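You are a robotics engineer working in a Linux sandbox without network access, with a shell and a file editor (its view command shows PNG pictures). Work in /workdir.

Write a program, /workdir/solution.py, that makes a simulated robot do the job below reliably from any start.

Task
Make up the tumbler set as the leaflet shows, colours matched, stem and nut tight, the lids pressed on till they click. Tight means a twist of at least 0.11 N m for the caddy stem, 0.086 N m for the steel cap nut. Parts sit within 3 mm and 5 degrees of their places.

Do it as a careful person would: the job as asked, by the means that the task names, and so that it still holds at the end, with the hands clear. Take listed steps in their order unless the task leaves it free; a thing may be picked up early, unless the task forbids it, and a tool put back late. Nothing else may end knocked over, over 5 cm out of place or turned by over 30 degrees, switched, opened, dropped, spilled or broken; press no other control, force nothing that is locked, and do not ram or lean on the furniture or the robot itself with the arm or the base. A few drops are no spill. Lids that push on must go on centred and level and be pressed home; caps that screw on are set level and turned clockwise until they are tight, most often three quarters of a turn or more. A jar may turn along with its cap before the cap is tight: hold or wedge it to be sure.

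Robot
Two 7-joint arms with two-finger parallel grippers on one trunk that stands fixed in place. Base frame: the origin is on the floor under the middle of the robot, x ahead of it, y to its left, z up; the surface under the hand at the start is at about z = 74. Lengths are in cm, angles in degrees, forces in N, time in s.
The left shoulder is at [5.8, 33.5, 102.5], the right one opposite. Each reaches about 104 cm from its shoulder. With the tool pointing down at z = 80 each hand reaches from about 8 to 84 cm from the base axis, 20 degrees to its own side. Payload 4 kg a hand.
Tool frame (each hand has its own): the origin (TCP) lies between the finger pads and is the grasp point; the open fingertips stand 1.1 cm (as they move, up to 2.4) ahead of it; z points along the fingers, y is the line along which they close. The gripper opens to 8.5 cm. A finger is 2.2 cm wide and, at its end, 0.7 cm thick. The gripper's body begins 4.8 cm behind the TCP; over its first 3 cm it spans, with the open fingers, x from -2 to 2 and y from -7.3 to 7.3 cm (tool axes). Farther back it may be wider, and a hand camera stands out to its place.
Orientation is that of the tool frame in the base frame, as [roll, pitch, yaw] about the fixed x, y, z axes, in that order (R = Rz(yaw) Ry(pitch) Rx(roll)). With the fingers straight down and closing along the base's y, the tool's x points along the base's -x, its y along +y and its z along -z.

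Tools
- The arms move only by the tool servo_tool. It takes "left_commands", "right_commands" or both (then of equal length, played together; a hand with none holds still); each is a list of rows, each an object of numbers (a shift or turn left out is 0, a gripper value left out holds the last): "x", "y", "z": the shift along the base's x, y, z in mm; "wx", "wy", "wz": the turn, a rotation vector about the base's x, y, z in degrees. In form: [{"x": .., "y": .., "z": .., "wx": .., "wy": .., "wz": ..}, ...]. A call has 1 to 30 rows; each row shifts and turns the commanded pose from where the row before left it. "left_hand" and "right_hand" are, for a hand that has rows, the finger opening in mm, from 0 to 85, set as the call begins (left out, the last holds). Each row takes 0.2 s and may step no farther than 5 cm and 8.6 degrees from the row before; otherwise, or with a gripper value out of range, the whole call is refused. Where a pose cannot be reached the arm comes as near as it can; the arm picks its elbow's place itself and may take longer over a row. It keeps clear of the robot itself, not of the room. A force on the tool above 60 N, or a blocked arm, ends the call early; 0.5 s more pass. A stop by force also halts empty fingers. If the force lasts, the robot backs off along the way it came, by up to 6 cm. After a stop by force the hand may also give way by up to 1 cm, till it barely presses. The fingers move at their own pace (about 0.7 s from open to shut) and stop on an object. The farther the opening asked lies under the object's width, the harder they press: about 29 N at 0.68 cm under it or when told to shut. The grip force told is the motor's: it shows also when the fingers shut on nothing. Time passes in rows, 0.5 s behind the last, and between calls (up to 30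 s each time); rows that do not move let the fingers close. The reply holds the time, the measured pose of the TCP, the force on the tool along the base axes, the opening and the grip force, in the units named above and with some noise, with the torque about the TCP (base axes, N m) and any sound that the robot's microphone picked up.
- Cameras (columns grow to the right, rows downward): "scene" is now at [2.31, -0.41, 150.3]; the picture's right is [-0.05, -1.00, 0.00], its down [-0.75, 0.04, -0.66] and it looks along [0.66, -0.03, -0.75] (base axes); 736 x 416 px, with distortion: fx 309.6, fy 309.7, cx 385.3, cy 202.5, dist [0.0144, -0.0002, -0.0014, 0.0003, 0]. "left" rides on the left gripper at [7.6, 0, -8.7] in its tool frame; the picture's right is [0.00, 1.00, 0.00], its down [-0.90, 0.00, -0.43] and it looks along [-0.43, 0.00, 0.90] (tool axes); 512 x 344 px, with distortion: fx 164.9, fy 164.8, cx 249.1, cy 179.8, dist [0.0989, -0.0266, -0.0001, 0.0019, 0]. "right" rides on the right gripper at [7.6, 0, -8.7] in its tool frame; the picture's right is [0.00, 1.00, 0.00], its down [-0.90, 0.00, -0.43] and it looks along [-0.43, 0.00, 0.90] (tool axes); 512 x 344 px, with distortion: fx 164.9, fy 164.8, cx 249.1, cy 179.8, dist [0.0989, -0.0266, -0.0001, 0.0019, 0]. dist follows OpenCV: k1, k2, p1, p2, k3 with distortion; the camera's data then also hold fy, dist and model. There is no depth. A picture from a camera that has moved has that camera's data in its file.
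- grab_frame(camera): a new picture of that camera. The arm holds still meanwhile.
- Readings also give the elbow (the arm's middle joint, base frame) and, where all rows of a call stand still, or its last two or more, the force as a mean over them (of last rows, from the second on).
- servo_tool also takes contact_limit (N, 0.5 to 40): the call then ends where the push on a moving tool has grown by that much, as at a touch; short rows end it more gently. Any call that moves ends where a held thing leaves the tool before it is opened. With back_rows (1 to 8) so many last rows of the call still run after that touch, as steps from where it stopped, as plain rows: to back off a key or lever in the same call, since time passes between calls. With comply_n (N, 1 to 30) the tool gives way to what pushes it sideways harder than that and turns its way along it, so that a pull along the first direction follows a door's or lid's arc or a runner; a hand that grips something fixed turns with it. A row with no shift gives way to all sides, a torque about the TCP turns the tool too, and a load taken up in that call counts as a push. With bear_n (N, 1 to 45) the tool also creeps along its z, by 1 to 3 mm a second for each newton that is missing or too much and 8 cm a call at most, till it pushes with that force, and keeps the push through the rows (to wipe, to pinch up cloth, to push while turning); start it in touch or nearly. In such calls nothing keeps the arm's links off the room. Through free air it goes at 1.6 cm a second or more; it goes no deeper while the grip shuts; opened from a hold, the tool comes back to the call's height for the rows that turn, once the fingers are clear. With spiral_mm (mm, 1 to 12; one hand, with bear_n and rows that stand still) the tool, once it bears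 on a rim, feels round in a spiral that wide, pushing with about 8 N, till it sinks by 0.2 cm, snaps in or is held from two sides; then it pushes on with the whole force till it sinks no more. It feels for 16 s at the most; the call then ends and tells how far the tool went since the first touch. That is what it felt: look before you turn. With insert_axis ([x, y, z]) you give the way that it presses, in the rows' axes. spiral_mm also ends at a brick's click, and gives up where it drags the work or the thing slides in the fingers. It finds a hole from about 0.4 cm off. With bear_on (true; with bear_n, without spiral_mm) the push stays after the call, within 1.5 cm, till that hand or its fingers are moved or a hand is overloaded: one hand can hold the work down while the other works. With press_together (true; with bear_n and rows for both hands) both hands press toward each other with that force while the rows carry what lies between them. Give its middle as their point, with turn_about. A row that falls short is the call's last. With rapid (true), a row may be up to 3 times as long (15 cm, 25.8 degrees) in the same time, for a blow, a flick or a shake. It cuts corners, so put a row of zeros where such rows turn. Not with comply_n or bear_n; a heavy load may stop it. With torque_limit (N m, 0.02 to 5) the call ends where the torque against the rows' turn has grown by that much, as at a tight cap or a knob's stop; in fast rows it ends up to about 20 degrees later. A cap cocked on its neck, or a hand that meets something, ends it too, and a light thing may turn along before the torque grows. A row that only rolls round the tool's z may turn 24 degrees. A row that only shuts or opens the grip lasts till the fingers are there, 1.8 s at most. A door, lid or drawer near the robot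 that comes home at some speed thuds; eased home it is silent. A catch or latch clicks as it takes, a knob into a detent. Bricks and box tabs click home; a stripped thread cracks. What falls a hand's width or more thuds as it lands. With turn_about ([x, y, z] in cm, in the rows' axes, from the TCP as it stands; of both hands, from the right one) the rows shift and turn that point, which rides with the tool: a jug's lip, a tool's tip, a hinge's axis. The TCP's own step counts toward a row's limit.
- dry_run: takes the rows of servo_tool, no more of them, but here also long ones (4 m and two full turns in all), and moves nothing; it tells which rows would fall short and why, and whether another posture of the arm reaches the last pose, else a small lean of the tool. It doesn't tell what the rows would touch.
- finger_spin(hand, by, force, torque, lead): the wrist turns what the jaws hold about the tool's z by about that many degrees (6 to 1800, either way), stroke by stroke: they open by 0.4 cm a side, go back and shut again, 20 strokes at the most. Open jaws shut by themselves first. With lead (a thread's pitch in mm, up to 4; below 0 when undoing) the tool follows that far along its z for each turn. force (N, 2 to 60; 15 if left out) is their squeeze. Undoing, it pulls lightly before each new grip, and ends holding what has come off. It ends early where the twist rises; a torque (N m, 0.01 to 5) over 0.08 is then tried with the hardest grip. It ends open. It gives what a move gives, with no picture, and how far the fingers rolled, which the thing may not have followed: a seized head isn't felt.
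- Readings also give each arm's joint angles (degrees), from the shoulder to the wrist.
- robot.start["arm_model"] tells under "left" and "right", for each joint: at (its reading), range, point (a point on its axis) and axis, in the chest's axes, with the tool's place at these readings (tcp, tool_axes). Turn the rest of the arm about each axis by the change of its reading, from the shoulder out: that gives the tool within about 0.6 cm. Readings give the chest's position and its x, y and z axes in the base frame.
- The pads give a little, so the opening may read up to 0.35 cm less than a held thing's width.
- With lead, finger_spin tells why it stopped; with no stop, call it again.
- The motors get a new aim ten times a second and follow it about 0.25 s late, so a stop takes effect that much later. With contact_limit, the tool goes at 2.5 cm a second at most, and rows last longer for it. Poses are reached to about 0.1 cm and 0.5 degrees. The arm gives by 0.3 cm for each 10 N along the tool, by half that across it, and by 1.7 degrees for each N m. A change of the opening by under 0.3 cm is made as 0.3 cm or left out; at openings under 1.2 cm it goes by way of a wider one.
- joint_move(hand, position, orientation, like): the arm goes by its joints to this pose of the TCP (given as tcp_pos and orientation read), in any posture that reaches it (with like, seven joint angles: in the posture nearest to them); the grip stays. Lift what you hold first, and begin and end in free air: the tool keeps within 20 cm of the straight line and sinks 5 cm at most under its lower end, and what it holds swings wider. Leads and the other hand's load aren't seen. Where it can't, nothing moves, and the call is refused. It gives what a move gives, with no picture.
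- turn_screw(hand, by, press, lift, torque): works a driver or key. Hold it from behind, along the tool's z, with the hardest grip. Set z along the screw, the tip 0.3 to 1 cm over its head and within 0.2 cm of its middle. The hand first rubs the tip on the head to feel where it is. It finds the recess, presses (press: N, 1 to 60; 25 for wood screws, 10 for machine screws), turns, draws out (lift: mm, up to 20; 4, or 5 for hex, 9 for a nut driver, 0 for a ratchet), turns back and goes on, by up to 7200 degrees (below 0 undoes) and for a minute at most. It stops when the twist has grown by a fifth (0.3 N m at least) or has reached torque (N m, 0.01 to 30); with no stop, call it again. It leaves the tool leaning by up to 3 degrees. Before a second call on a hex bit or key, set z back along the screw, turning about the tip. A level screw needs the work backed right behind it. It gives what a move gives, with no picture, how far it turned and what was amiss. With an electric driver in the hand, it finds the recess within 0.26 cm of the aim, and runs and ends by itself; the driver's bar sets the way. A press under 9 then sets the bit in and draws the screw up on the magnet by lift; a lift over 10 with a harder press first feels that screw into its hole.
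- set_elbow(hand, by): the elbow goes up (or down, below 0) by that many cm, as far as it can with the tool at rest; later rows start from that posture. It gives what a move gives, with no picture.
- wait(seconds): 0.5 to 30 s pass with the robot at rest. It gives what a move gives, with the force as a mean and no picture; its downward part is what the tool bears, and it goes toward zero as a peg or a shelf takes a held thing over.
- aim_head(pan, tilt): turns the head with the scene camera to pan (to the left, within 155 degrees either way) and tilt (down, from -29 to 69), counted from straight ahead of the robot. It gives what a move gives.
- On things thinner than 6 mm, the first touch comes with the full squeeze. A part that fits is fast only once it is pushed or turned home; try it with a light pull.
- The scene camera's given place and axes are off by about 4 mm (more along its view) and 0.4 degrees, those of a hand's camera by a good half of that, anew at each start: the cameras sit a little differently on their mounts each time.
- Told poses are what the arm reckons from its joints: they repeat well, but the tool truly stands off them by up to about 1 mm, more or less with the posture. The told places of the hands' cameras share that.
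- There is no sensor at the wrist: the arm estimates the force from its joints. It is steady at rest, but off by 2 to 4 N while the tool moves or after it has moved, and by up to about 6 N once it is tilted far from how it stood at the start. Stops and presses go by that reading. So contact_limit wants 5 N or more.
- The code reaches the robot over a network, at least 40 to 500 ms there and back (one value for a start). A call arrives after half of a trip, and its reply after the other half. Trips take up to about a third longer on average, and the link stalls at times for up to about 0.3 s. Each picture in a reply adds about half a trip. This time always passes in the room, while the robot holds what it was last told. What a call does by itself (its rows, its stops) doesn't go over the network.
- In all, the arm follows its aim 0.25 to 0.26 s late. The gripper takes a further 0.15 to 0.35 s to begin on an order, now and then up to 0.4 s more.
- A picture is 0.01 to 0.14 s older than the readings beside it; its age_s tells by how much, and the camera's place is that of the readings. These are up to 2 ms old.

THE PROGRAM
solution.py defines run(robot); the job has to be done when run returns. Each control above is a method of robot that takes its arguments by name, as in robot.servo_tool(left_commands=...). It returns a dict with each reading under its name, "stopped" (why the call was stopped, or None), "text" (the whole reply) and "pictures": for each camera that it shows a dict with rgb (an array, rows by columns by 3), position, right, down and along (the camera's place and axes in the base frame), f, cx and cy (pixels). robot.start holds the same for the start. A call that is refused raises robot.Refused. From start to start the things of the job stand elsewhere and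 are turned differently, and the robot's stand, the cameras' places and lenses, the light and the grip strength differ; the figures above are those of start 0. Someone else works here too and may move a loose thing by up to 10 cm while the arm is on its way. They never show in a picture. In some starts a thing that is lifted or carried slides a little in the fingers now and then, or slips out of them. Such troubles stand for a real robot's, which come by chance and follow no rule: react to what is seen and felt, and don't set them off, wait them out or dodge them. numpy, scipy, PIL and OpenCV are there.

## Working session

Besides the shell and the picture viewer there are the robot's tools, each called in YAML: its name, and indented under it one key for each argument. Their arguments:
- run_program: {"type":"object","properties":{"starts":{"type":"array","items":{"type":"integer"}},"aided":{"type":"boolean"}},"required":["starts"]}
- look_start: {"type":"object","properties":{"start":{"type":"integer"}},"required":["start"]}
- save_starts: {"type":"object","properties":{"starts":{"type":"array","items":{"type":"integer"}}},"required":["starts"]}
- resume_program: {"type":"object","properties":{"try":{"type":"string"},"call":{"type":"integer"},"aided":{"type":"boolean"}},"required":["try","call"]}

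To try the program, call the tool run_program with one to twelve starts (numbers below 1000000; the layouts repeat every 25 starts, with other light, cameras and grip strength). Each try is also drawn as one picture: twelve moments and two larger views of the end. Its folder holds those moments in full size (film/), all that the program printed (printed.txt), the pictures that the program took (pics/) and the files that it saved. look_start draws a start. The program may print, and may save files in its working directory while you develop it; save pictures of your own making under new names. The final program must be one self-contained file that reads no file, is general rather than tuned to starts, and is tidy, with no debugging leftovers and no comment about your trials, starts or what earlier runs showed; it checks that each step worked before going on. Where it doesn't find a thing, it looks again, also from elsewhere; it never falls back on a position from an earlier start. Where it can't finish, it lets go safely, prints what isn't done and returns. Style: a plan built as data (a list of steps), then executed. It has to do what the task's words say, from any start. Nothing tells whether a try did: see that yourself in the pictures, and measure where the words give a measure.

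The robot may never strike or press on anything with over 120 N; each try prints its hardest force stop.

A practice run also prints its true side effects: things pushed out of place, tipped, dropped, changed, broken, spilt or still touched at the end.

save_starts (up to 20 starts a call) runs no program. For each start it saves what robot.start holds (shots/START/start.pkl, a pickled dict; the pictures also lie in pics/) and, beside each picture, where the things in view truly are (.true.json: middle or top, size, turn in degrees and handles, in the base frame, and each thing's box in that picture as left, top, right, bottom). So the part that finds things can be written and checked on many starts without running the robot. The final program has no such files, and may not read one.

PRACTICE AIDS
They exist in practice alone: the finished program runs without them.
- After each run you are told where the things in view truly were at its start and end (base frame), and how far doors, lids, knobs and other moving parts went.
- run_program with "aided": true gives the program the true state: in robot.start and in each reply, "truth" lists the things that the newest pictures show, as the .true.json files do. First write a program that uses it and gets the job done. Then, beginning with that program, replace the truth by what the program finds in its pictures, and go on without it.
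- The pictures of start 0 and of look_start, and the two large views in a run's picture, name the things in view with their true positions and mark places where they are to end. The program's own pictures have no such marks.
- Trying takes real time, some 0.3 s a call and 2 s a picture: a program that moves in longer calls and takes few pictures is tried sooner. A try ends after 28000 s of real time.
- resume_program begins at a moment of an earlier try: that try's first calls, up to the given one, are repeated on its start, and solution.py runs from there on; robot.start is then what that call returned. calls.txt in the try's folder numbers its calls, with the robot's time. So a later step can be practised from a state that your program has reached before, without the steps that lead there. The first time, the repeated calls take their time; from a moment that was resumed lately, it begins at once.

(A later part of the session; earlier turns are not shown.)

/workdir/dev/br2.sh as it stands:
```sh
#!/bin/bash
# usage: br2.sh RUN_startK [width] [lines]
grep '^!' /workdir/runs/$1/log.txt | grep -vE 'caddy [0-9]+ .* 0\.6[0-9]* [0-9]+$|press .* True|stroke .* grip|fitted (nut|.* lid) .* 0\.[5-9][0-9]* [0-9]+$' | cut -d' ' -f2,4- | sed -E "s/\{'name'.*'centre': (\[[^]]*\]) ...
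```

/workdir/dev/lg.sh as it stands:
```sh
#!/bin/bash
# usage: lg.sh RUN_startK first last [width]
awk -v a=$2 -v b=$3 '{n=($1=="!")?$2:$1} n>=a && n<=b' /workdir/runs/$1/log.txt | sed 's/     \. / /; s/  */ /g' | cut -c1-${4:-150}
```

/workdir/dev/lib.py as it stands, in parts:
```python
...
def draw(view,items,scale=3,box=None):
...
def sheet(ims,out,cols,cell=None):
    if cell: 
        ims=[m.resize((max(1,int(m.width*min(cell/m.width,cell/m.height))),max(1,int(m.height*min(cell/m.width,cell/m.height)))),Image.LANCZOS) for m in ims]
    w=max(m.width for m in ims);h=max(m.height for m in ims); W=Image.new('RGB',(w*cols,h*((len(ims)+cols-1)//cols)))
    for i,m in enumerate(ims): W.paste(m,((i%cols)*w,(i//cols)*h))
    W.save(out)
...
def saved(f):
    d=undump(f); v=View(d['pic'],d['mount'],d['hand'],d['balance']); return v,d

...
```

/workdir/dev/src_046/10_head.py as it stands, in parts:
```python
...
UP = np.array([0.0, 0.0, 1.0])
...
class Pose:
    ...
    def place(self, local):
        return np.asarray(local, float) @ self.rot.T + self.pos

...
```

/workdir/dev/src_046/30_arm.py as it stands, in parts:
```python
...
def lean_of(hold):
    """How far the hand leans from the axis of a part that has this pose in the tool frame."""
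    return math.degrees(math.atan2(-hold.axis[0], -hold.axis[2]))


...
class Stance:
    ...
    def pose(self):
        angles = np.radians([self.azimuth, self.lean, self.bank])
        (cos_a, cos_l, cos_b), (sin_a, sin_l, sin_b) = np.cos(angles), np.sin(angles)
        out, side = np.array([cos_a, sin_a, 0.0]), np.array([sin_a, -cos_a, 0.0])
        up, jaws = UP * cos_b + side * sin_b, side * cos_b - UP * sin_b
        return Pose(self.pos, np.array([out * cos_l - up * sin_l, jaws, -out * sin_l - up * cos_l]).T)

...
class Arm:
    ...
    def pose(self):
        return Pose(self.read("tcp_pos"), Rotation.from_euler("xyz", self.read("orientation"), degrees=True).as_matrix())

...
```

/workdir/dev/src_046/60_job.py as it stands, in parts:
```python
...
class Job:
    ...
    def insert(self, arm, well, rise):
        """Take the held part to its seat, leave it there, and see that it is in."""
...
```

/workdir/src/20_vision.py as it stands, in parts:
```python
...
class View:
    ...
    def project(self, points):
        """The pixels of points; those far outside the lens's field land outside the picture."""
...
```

```bash
cd /workdir; export OMP_NUM_THREADS=1; cat > /tmp/i1.py <<'E'
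import sys,re; sys.path.insert(0,'/workdir/dev')
from lib import *
ims=[]
for a in sys.argv[1:]:
    r,n=a.split(':'); v,d=saved(f'/workdir/runs/{r}/v{int(n):03d}.pkl'); p=d['load']
    c=v.project(p.pose.place(UP*4)); box=(c[0]-45,c[1]-45,c[0]+45,c[1]+75)
    im=draw(v,[(p,p.pose,[])],4,box); ImageDraw.Draw(im).text((3,3),a+f' lean {lean_of(d["hold"]):.0f}',fill=(255,255,0)); ims.append(im)
sheet(ims,'/tmp/a.png',4)
E
grep -E "^. (1[01][0-9][0-9]) [0-9]+ load" runs/046_start9/log.txt | head -14;  grep -E "^. (1[01][0-9][0-9]|9[0-9][0-9]) [0-9]+ load" runs/046_start22/log.txt | head -10; grep -E "^. (1[01][0-9][0-9]|9[0-9][0-9]) [0-9]+ load" runs/046_start8/log.txt | head -10
```

```text
! 1000 1857 load straw 0.74 103 [ 0.31 -0.25  0.03] 1.58
  1008 1889 load straw 0.75 103 [-0.02 -0.    0.02] 0.62
  1014 1897 load straw 0.81 102 [ 0.   -0.01  0.01] 0.68
  1018 1902 load straw 0.7 101 [-0.09  0.02 -0.02] 0.74
  1024 1910 load straw 0.78 101 [-0.04  0.01 -0.06] 0.5
  1029 1917 load straw 0.78 101 [-0.06 -0.   -0.01] 0.6
  1033 1922 load straw 0.73 101 [-0.02 -0.02  0.  ] 0.8
  1038 1929 load straw 0.81 101 [-0.02  0.   -0.  ] 0.63
  1042 1934 load straw 0.83 101 [-0.06  0.02  0.  ] 0.61
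  1052 1963 load straw 0.83 102 [ 0.1  -0.09  0.02] 88.64
! 1102 2077 load straw 0.36 101 [-0.05  0.02 -0.08] 88.78
! 1108 2095 load straw 0.3 101 [ 0.09 -0.03 -0.08] 0.52
  1112 2100 load straw 0.51 99 [ 0.14 -0.15 -0.07] 0.89
! 1118 2108 load straw 0.35 100 [ 0.04 -0.06 -0.02] 0.88
  927 1720 load teal lid 0.92 76 [-0.03 -0.04 -0.  ] 0.08
  931 1733 load teal lid 0.96 76 [-0.01 -0.04  0.  ] 0.33
  956 1775 load straw 0.67 58 [-0.02 -0.05 -0.  ] 0.52
  999 1876 load straw 0.9 108 [0.02 0.06 0.03] 88.88
  1006 1895 load straw 0.76 108 [ 0.02  0.01 -0.  ] 0.39
  1011 1902 load straw 0.92 108 [-0.02 -0.08  0.01] 0.27
  1016 1908 load straw 0.84 108 [-0.15 -0.01  0.01] 0.31
  1020 1914 load straw 0.81 108 [-0.18 -0.08 -0.01] 0.77
  1024 1920 load straw 0.83 108 [ 0.03 -0.02  0.01] 0.55
  1030 1928 load straw 0.76 109 [-0.01 -0.06  0.  ] 0.6
  911 1552 load teal lid 0.93 81 [ 0.12 -0.   -0.  ] 0.12
  915 1563 load teal lid 0.96 79 [ 0.01 -0.01  0.01] 0.7
  939 1599 load straw 0.79 58 [ 0.06  0.02 -0.  ] 0.54
  979 1692 load straw 0.85 102 [ 0.07  0.06 -0.05] 99.94
  986 1711 load straw 0.84 101 [-0.08 -0.02 -0.01] 0.42
  992 1718 load straw 0.88 102 [-0.07 -0.    0.  ] 0.84
  996 1723 load straw 0.84 101 [-0.09 -0.06  0.  ] 0.44
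  1000 1728 load straw 0.82 101 [-0.03 -0.01  0.  ] 0.69
  1006 1736 load straw 0.88 101 [-0.09  0.   -0.01] 0.2
  1011 1743 load straw 0.87 101 [-0.02  0.01  0.  ] 0.23
```

```bash
cd /workdir; export OMP_NUM_THREADS=1; python /tmp/i1.py 046_start9:1014 046_start9:1033 046_start9:1118 046_start9:1211 046_start22:1011 046_start22:1030 046_start8:992 046_start8:1011; bash dev/lg.sh 046_start22 1006 1022 | cut -c1-170
```

```text
 1006 1895 load straw 0.76 108 [ 0.02 0.01 -0. ] 0.39
 1006 1895 caddy 15 [ 0.02 0.08 -0. ] -0.8 0.78 747
 1006 1895 fitted purple lid [-0.04 -0.01 -0.03] 0.0 0.89 93
 1007 1897 servo l [62.63, -6.05, 101.32] F [-0.5, 2.0, 0.5] w 1.12 24.8 
 1008 1898 servo l [62.62, -6.13, 101.18] F [-0.2, 0.9, 0.1] w 1.12 25.1 
 1009 1900 servo l {'contact_limit': 6} [62.7, -6.18, 100.85] F [-1.2, 2.1, 0.7] w 1.12 25.1 stopped in row 8 (left hand): touch
! 1009 1900 lower straw 10.05
 1010 1902 servo l [62.62, -6.17, 102.21] F [-2.0, 2.4, -1.7] w 1.12 25.1 
 1011 1902 load straw 0.92 108 [-0.02 -0.08 0.01] 0.27
 1011 1902 caddy 15 [-0. -0.02 -0. ] -0.9 0.8 753
 1011 1902 fitted purple lid [-0. -0.01 -0.02] 0.1 0.88 90
 1012 1904 servo l [62.81, -6.06, 101.24] F [-0.1, 1.2, -2.8] w 1.12 24.9 
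 1013 1905 servo l [62.75, -6.2, 101.2] F [-1.5, 2.4, -2.7] w 1.12 24.6 
 1014 1907 servo l {'contact_limit': 6} [62.69, -6.2, 100.83] F [-1.2, 1.4, -0.1] w 1.12 24.9 stopped in row 7 (left hand): touch
! 1014 1907 lower straw 10.04
 1015 1908 servo l [62.72, -6.19, 102.28] F [0.4, 0.6, -3.0] w 1.12 25.0 
 1016 1908 load straw 0.84 108 [-0.15 -0.01 0.01] 0.31
 1016 1908 caddy 15 [ 0.01 0.02 -0. ] -0.9 0.81 754
 1016 1908 fitted purple lid [ 0.01 -0.01 -0.03] 0.2 0.92 91
 1017 1911 servo l [62.78, -6.3, 101.19] F [-2.6, 2.0, -0.6] w 1.12 24.9 
 1018 1913 servo l {'contact_limit': 6} [62.79, -6.35, 100.8] F [-1.2, 2.2, -2.4] w 1.12 24.5 stopped in row 8 (left hand): touch
! 1018 1913 lower straw 10.04
 1019 1914 servo l [62.76, -6.3, 102.21] F [-2.1, 1.4, -3.1] w 1.12 24.5 
 1020 1914 load straw 0.81 108 [-0.18 -0.08 -0.01] 0.77
 1020 1914 caddy 15 [-0.02 -0.03 -0. ] -1.0 0.79 750
 1020 1914 fitted purple lid [-0. -0.02 -0.02] 0.2 0.9 89
 1021 1916 servo l [62.86, -6.12, 101.18] F [-1.3, 1.5, -1.7] w 1.12 24.3 
 1022 1918 servo l {'contact_limit': 6} [62.79, -6.13, 100.78] F [-0.7, 2.1, 0.6] w 1.12 25.3 stopped in row 7 (left hand): touch
! 1022 1918 lower straw 10.04
```

View /tmp/a.png

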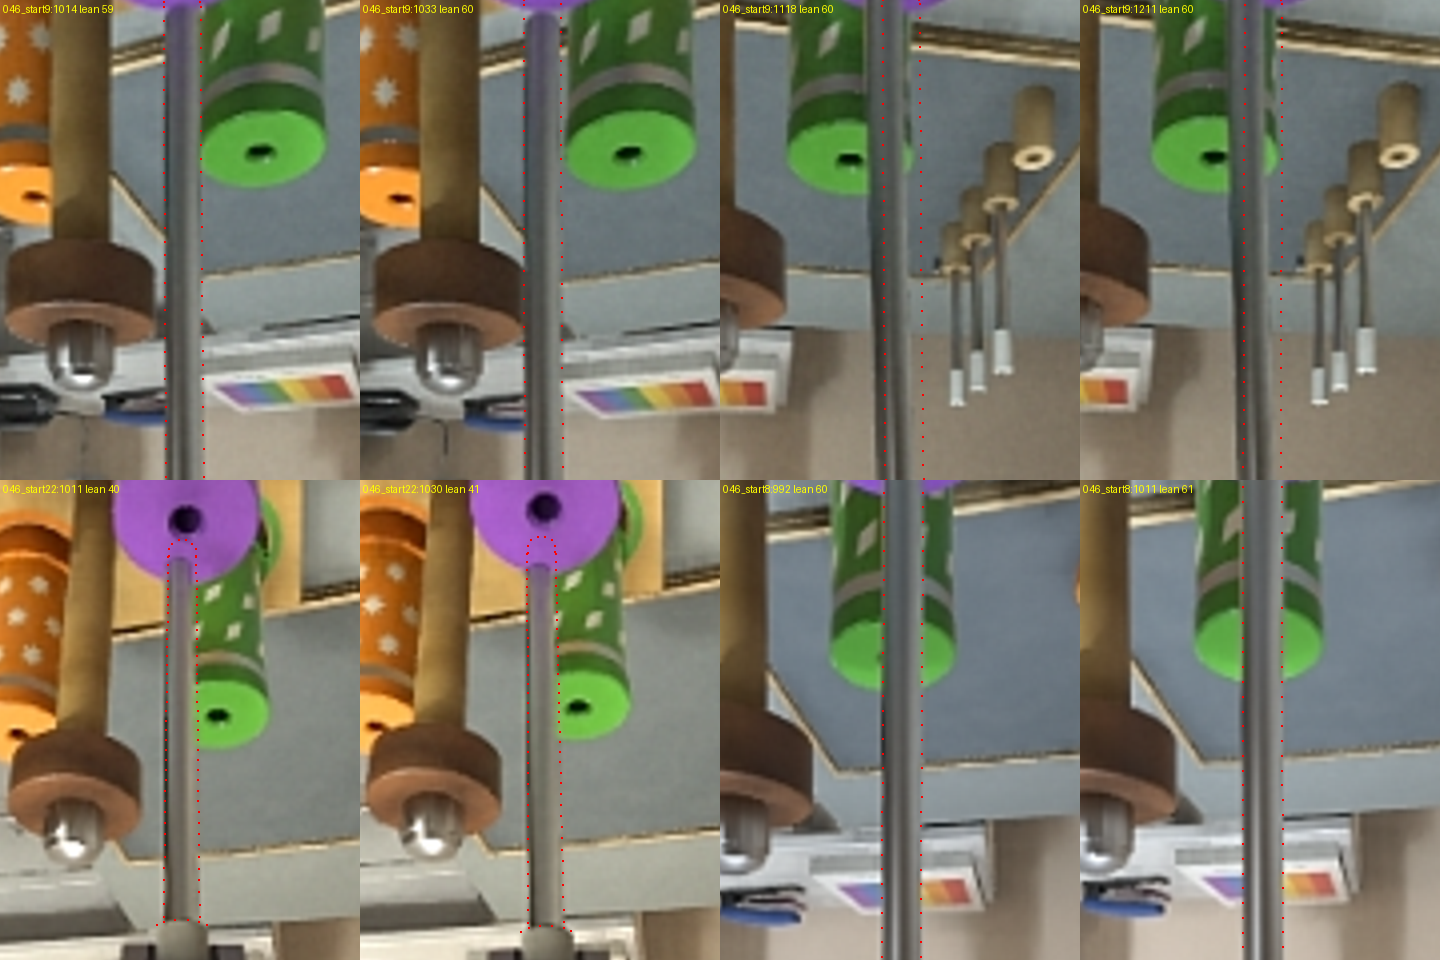

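```bash
cd /workdir; bash dev/br2.sh 046_start8 150 2000 | awk '$1>=670 && $1<=945' | grep -v "press\|servo.*snap" | head -50; echo; bash dev/br2.sh 046_start16 150 2000 | awk '$1>=640 && $1<=670'; grep -E "^. 6[45][0-9] .*route" runs/046_start16/log.txt; bash dev/lg.sh 046_start16 1120 1146 | grep -v "straw \[" | cut -c1-210 | head -32
```

```text
674 DROP orange tumbler [52.62 -10.09 84. ] 23/24
675  near right tumbler in: the orange tumbler slipped out (on purpose)
690 study orange tumbler [52.66 -10.2 75.6 ] [53.3 -11.48 81.71] [0.15 -0.35 0.92] 0.85 328 3
690 ends 0.45 3
690 truth [53.3, -11.5, 81.6] 23
690 truth [71.0, -24.7, 75.4] 0
700  near right tumbler in: the fingers met something on their way to the orange tumbler
715 study orange tumbler [52.66 -10.2 75.6 ] [53.26 -11.47 81.62] [0.15 -0.36 0.92] 0.78 322 3
715 ends 0.45 3
715 truth [53.2, -11.5, 81.6] 23
715 truth [71.0, -24.7, 75.4] 0
724  near right tumbler in: the fingers met something on their way to the orange tumbler
740 study orange tumbler [52.66 -10.2 75.6 ] [53.26 -11.46 81.64] [0.15 -0.37 0.92] 0.76 331 3
740 ends 0.45 3
740 truth [53.2, -11.5, 81.6] 23
740 truth [71.0, -24.7, 75.4] 0
750  near right tumbler in: the fingers met something on their way to the orange tumbler
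765 study orange tumbler [52.66 -10.2 75.6 ] [53.25 -11.5 81.61] [0.14 -0.37 0.92] 0.75 329 3
765 ends 0.46 3
765 truth [53.2, -11.5, 81.6] 23
765 truth [71.0, -24.7, 75.4] 0
775  near right tumbler in: the fingers met something on their way to the orange tumbler
775 PRINT GAVE UP put the near right tumbler in
786 . servo l [67.98, 20.55, 87.4] F [0.8, 0.1, -1.7] w 0.0 18.0 stopped in row 9 (left hand): the held thing left the tool
786  near left tumbler in: the teal tumbler slipped out of the fingers
802 study teal tumbler [68.8 20.8 75.25] [68.39 20.54 79.35] [-0. -0. 1.] 0.86 393 3
802 ends 0.34 3
802 truth [68.5, 20.5, 79.3] 0
802 truth [68.2, -33.5, 75.4] 0
812 grip teal tumbler left [68.13 20.57 83.53 168.61 18.13 -0.04] 4.11 30.7
843 lower purple lid 0.57
849 lower purple lid 0.53
942 . servo r {'right_hand': 20.0} [65.52, -3.63, 101.97] F [1.2, -0.7, 0.4] w 1.95 0.0 heard: thud
942 DROP straw [65.75 -3.5 95.48] 8/12
943  far left straw in: the straw slipped out (on purpose)

651 DROP green tumbler [54.17 17.12 87.37] 6/43
652 . servo r [54.19, 17.14, 91.56] F [-0.4, -2.3, -1.5] w 5.0 0.1 heard: thud
652  far right tumbler in: the green tumbler slipped out (on purpose)
665  far right tumbler in: the green tumbler is not to be found
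  649 1131 route right [[54, 26, 88, -130, 18, 0], [54, 8, 96, -251, 9, 0], [50, -5, 101, -263, 18, 0], [52, -10, 101, -290, 18, 0], [61, -14, 93, -399, 9, 0], [63, -9, 88, -400, 18, 0]]
  653 1143 route left [[42, 52, 104, -135, 0, 0], [63, 17, 100, -165, 12, 0]]
  656 1148 route left [[63, 17, 100, -165, 12, 0], [63, 24, 100, -165, 12, 0]]
! 1120 2135 truth [62.2, -0.5, 83.2] 0
! 1120 2135 truth [62.0, -20.8, 75.3] 87
! 1120 2135 truth [68.9, -25.7, 75.1] 89
! 1120 2135 truth [75.6, -38.0, 81.7] 0
 1121 2147 servo l {'left_hand': 85.0} [41.95, 51.96, 103.92] F [0.7, -0.5, -2.6] w 8.5 0.0 
 1122 2153 servo r [45.81, -47.9, 101.8] F [-3.0, 0.9, -1.5] w 8.47 0.0 
 1123 2155 set_e r {'by': 10.19002368036982} [45.84, -47.86, 101.83] F [-3.3, -1.2, -1.4] w 8.47 0.2 
 1124 2156 servo r [41.97, -52.03, 103.89] F [-5.0, -0.4, -0.7] w 8.47 0.0 
 1124 2156 route left [[42, 52, 104, -135, 0, 0], [60, -12, 94, -51, -14, 0], [64, -21, 81, -44, -29, 0]]
 1125 2163 servo l [64.18, -21.13, 81.33] F [0.6, 0.7, -2.5] w 8.5 0.1 
 1126 2165 set_e l {'by': -3.7019527311250613} [64.23, -21.09, 81.28] F [-1.2, 0.4, -2.9] w 8.5 0.1 
 1127 2166 servo l [64.29, -21.19, 81.42] F [-2.0, 0.8, -3.0] w 8.5 0.0 
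 1129 2168 servo l {'left_hand': 22.0} [64.28, -21.19, 81.42] F [-2.0, 0.8, -3.1] w 2.17 0.1 
 1130 2170 servo l {'contact_limit': 10} [64.22, -21.17, 78.17] F [0.6, 0.6, 0.4] w 2.17 0.1 
 1131 2172 servo l [64.23, -21.2, 78.1] F [-0.6, 2.1, 5.6] w 2.17 0.7 
 1132 2173 servo l [64.19, -21.29, 78.1] F [-2.1, 1.0, 11.1] w 2.24 1.5 
 1133 2175 servo l [64.15, -21.36, 78.01] F [-2.7, 0.4, 16.6] w 2.27 2.4 
! 1133 2175 PRINT put the near left straw in: the left hand does not get to its place
 1134 2176 servo l [64.14, -20.82, 79.27] F [0.5, 1.0, -1.8] w 2.17 0.0 
 1135 2178 servo l [64.22, -21.37, 81.0] F [1.1, 0.5, -1.5] w 2.17 0.0 
 1136 2180 servo l {'left_hand': 85.0} [64.21, -21.38, 81.02] F [1.2, 0.3, -1.5] w 8.5 0.2 
 1136 2180 route left [[64, -21, 81, -45, -29, -1], [64, -21, 81, -45, -28, 0]]
 1137 2182 servo l [64.24, -21.13, 81.5] F [0.9, -0.3, -1.6] w 8.5 0.0 
 1138 2183 servo l [64.24, -21.13, 81.49] F [1.0, -0.4, -1.5] w 8.5 0.0 
 1140 2185 servo l {'left_hand': 22.0} [64.24, -21.13, 81.49] F [1.0, -0.3, -1.4] w 2.2 0.1 
 1141 2187 servo l {'contact_limit': 10} [64.25, -20.88, 78.18] F [0.4, 2.0, 1.7] w 2.2 0.1 
 1142 2189 servo l [64.24, -20.96, 78.14] F [-2.6, 3.5, 7.0] w 2.24 0.4 
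 1143 2190 servo l [64.15, -21.04, 78.11] F [-3.7, 2.7, 12.9] w 2.27 1.6 
 1144 2192 servo l [64.07, -21.19, 78.07] F [-6.1, 2.6, 17.5] w 2.42 3.4 
! 1144 2192 PRINT put the near left straw in: the left hand does not get to its place
 1145 2193 servo l [64.16, -20.66, 79.18] F [0.5, -1.0, -1.0] w 2.2 0.0 
 1146 2195 servo l [64.2, -21.2, 81.19] F [1.2, 1.9, -2.0] w 2.2 0.0 
```

```bash
cd /workdir && wc -l src/*.py && cat dev/build.sh && cat dev/ed.py && ls dev | head -100 && ls -d */ | head -80
```

```text
   358 src/10_head.py
   695 src/20_vision.py
   300 src/30_arm.py
   152 src/40_room.py
   158 src/50_bench.py
   923 src/60_job.py
    54 src/70_plan.py
  2640 total
#!/bin/bash
# usage: build.sh [tail files...]   (no tails: final build, LOG lines stripped)
cd /workdir
if [ $# -eq 0 ]; then cat src/[0-9]*.py | grep -v '^ *LOG(' > solution.py; else cat src/[0-9]*.py "$@" > solution.py; fi
python -m py_compile solution.py
cat src/[0-9]*.py | grep -oE '^(def|class) \w+' | sort | uniq -d | sed 's/^/DUPLICATE /'
python -m pyflakes solution.py 2>/dev/null | head
def sub(f, a, b):
    s=open(f).read(); assert s.count(a)==1, (f, a, s.count(a)); open(f,'w').write(s.replace(a,b))
def between(f, a, b, new):
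    s=open(f).read(); i=s.index(a); j=s.index(b,i) if b else len(s); open(f,'w').write(s[:i]+new+s[j:])
H,V,A,R,B,J,P=['/workdir/src/'+n+'.py' for n in ('10_head','20_vision','30_arm','40_room','50_bench','60_job','70_plan')]
base0.py
br2.sh
brief.sh
build.sh
cam.py
e1.py
e10.py
e11.py
e12.py
e13.py
e14.py
e15.py
e16.py
e17.py
e18.py
e19.py
e2.py
e20.py
e21.py
e22.py
e23.py
e3.py
e4.py
e5.py
e6.py
e7.py
e8.py
e9.py
e_drop.py
e_drop2.py
e_flip.py
e_nut.py
e_slip.py
e_slip2.py
ed.py
ex.py
fake.py
kin.py
lg.sh
lib.py
m.png
m2.png
m_right2.npy
meas.py
mont.py
plan_all.sh
show.py
sol_034.py
src_034
src_035
src_036
src_038
src_039
src_040
src_043
src_044
src_046
src_v1
st.sh
straw_fits.pkl
straw_new.py
t_any.py
t_cal.py
t_cal2.py
t_case.py
t_chart.py
t_ends.py
t_ends2.py
t_ends3.py
t_fallen.py
t_load.py
t_load2.py
t_load3.py
t_load4.py
t_nut.py
t_nut_data.py
t_plan.py
t_route.py
t_scene.py
t_seat.py
t_shape.py
t_sight.py
t_slips.py
t_stem.py
t_straw.py
t_straw_data.py
t_straw_take.py
t_study.py
t_study2.py
tail_exp.py
tail_run.py
truths.py
truths.txt
__pycache__/
dev/
pics/
runs/
shots/
src/
start0/
```

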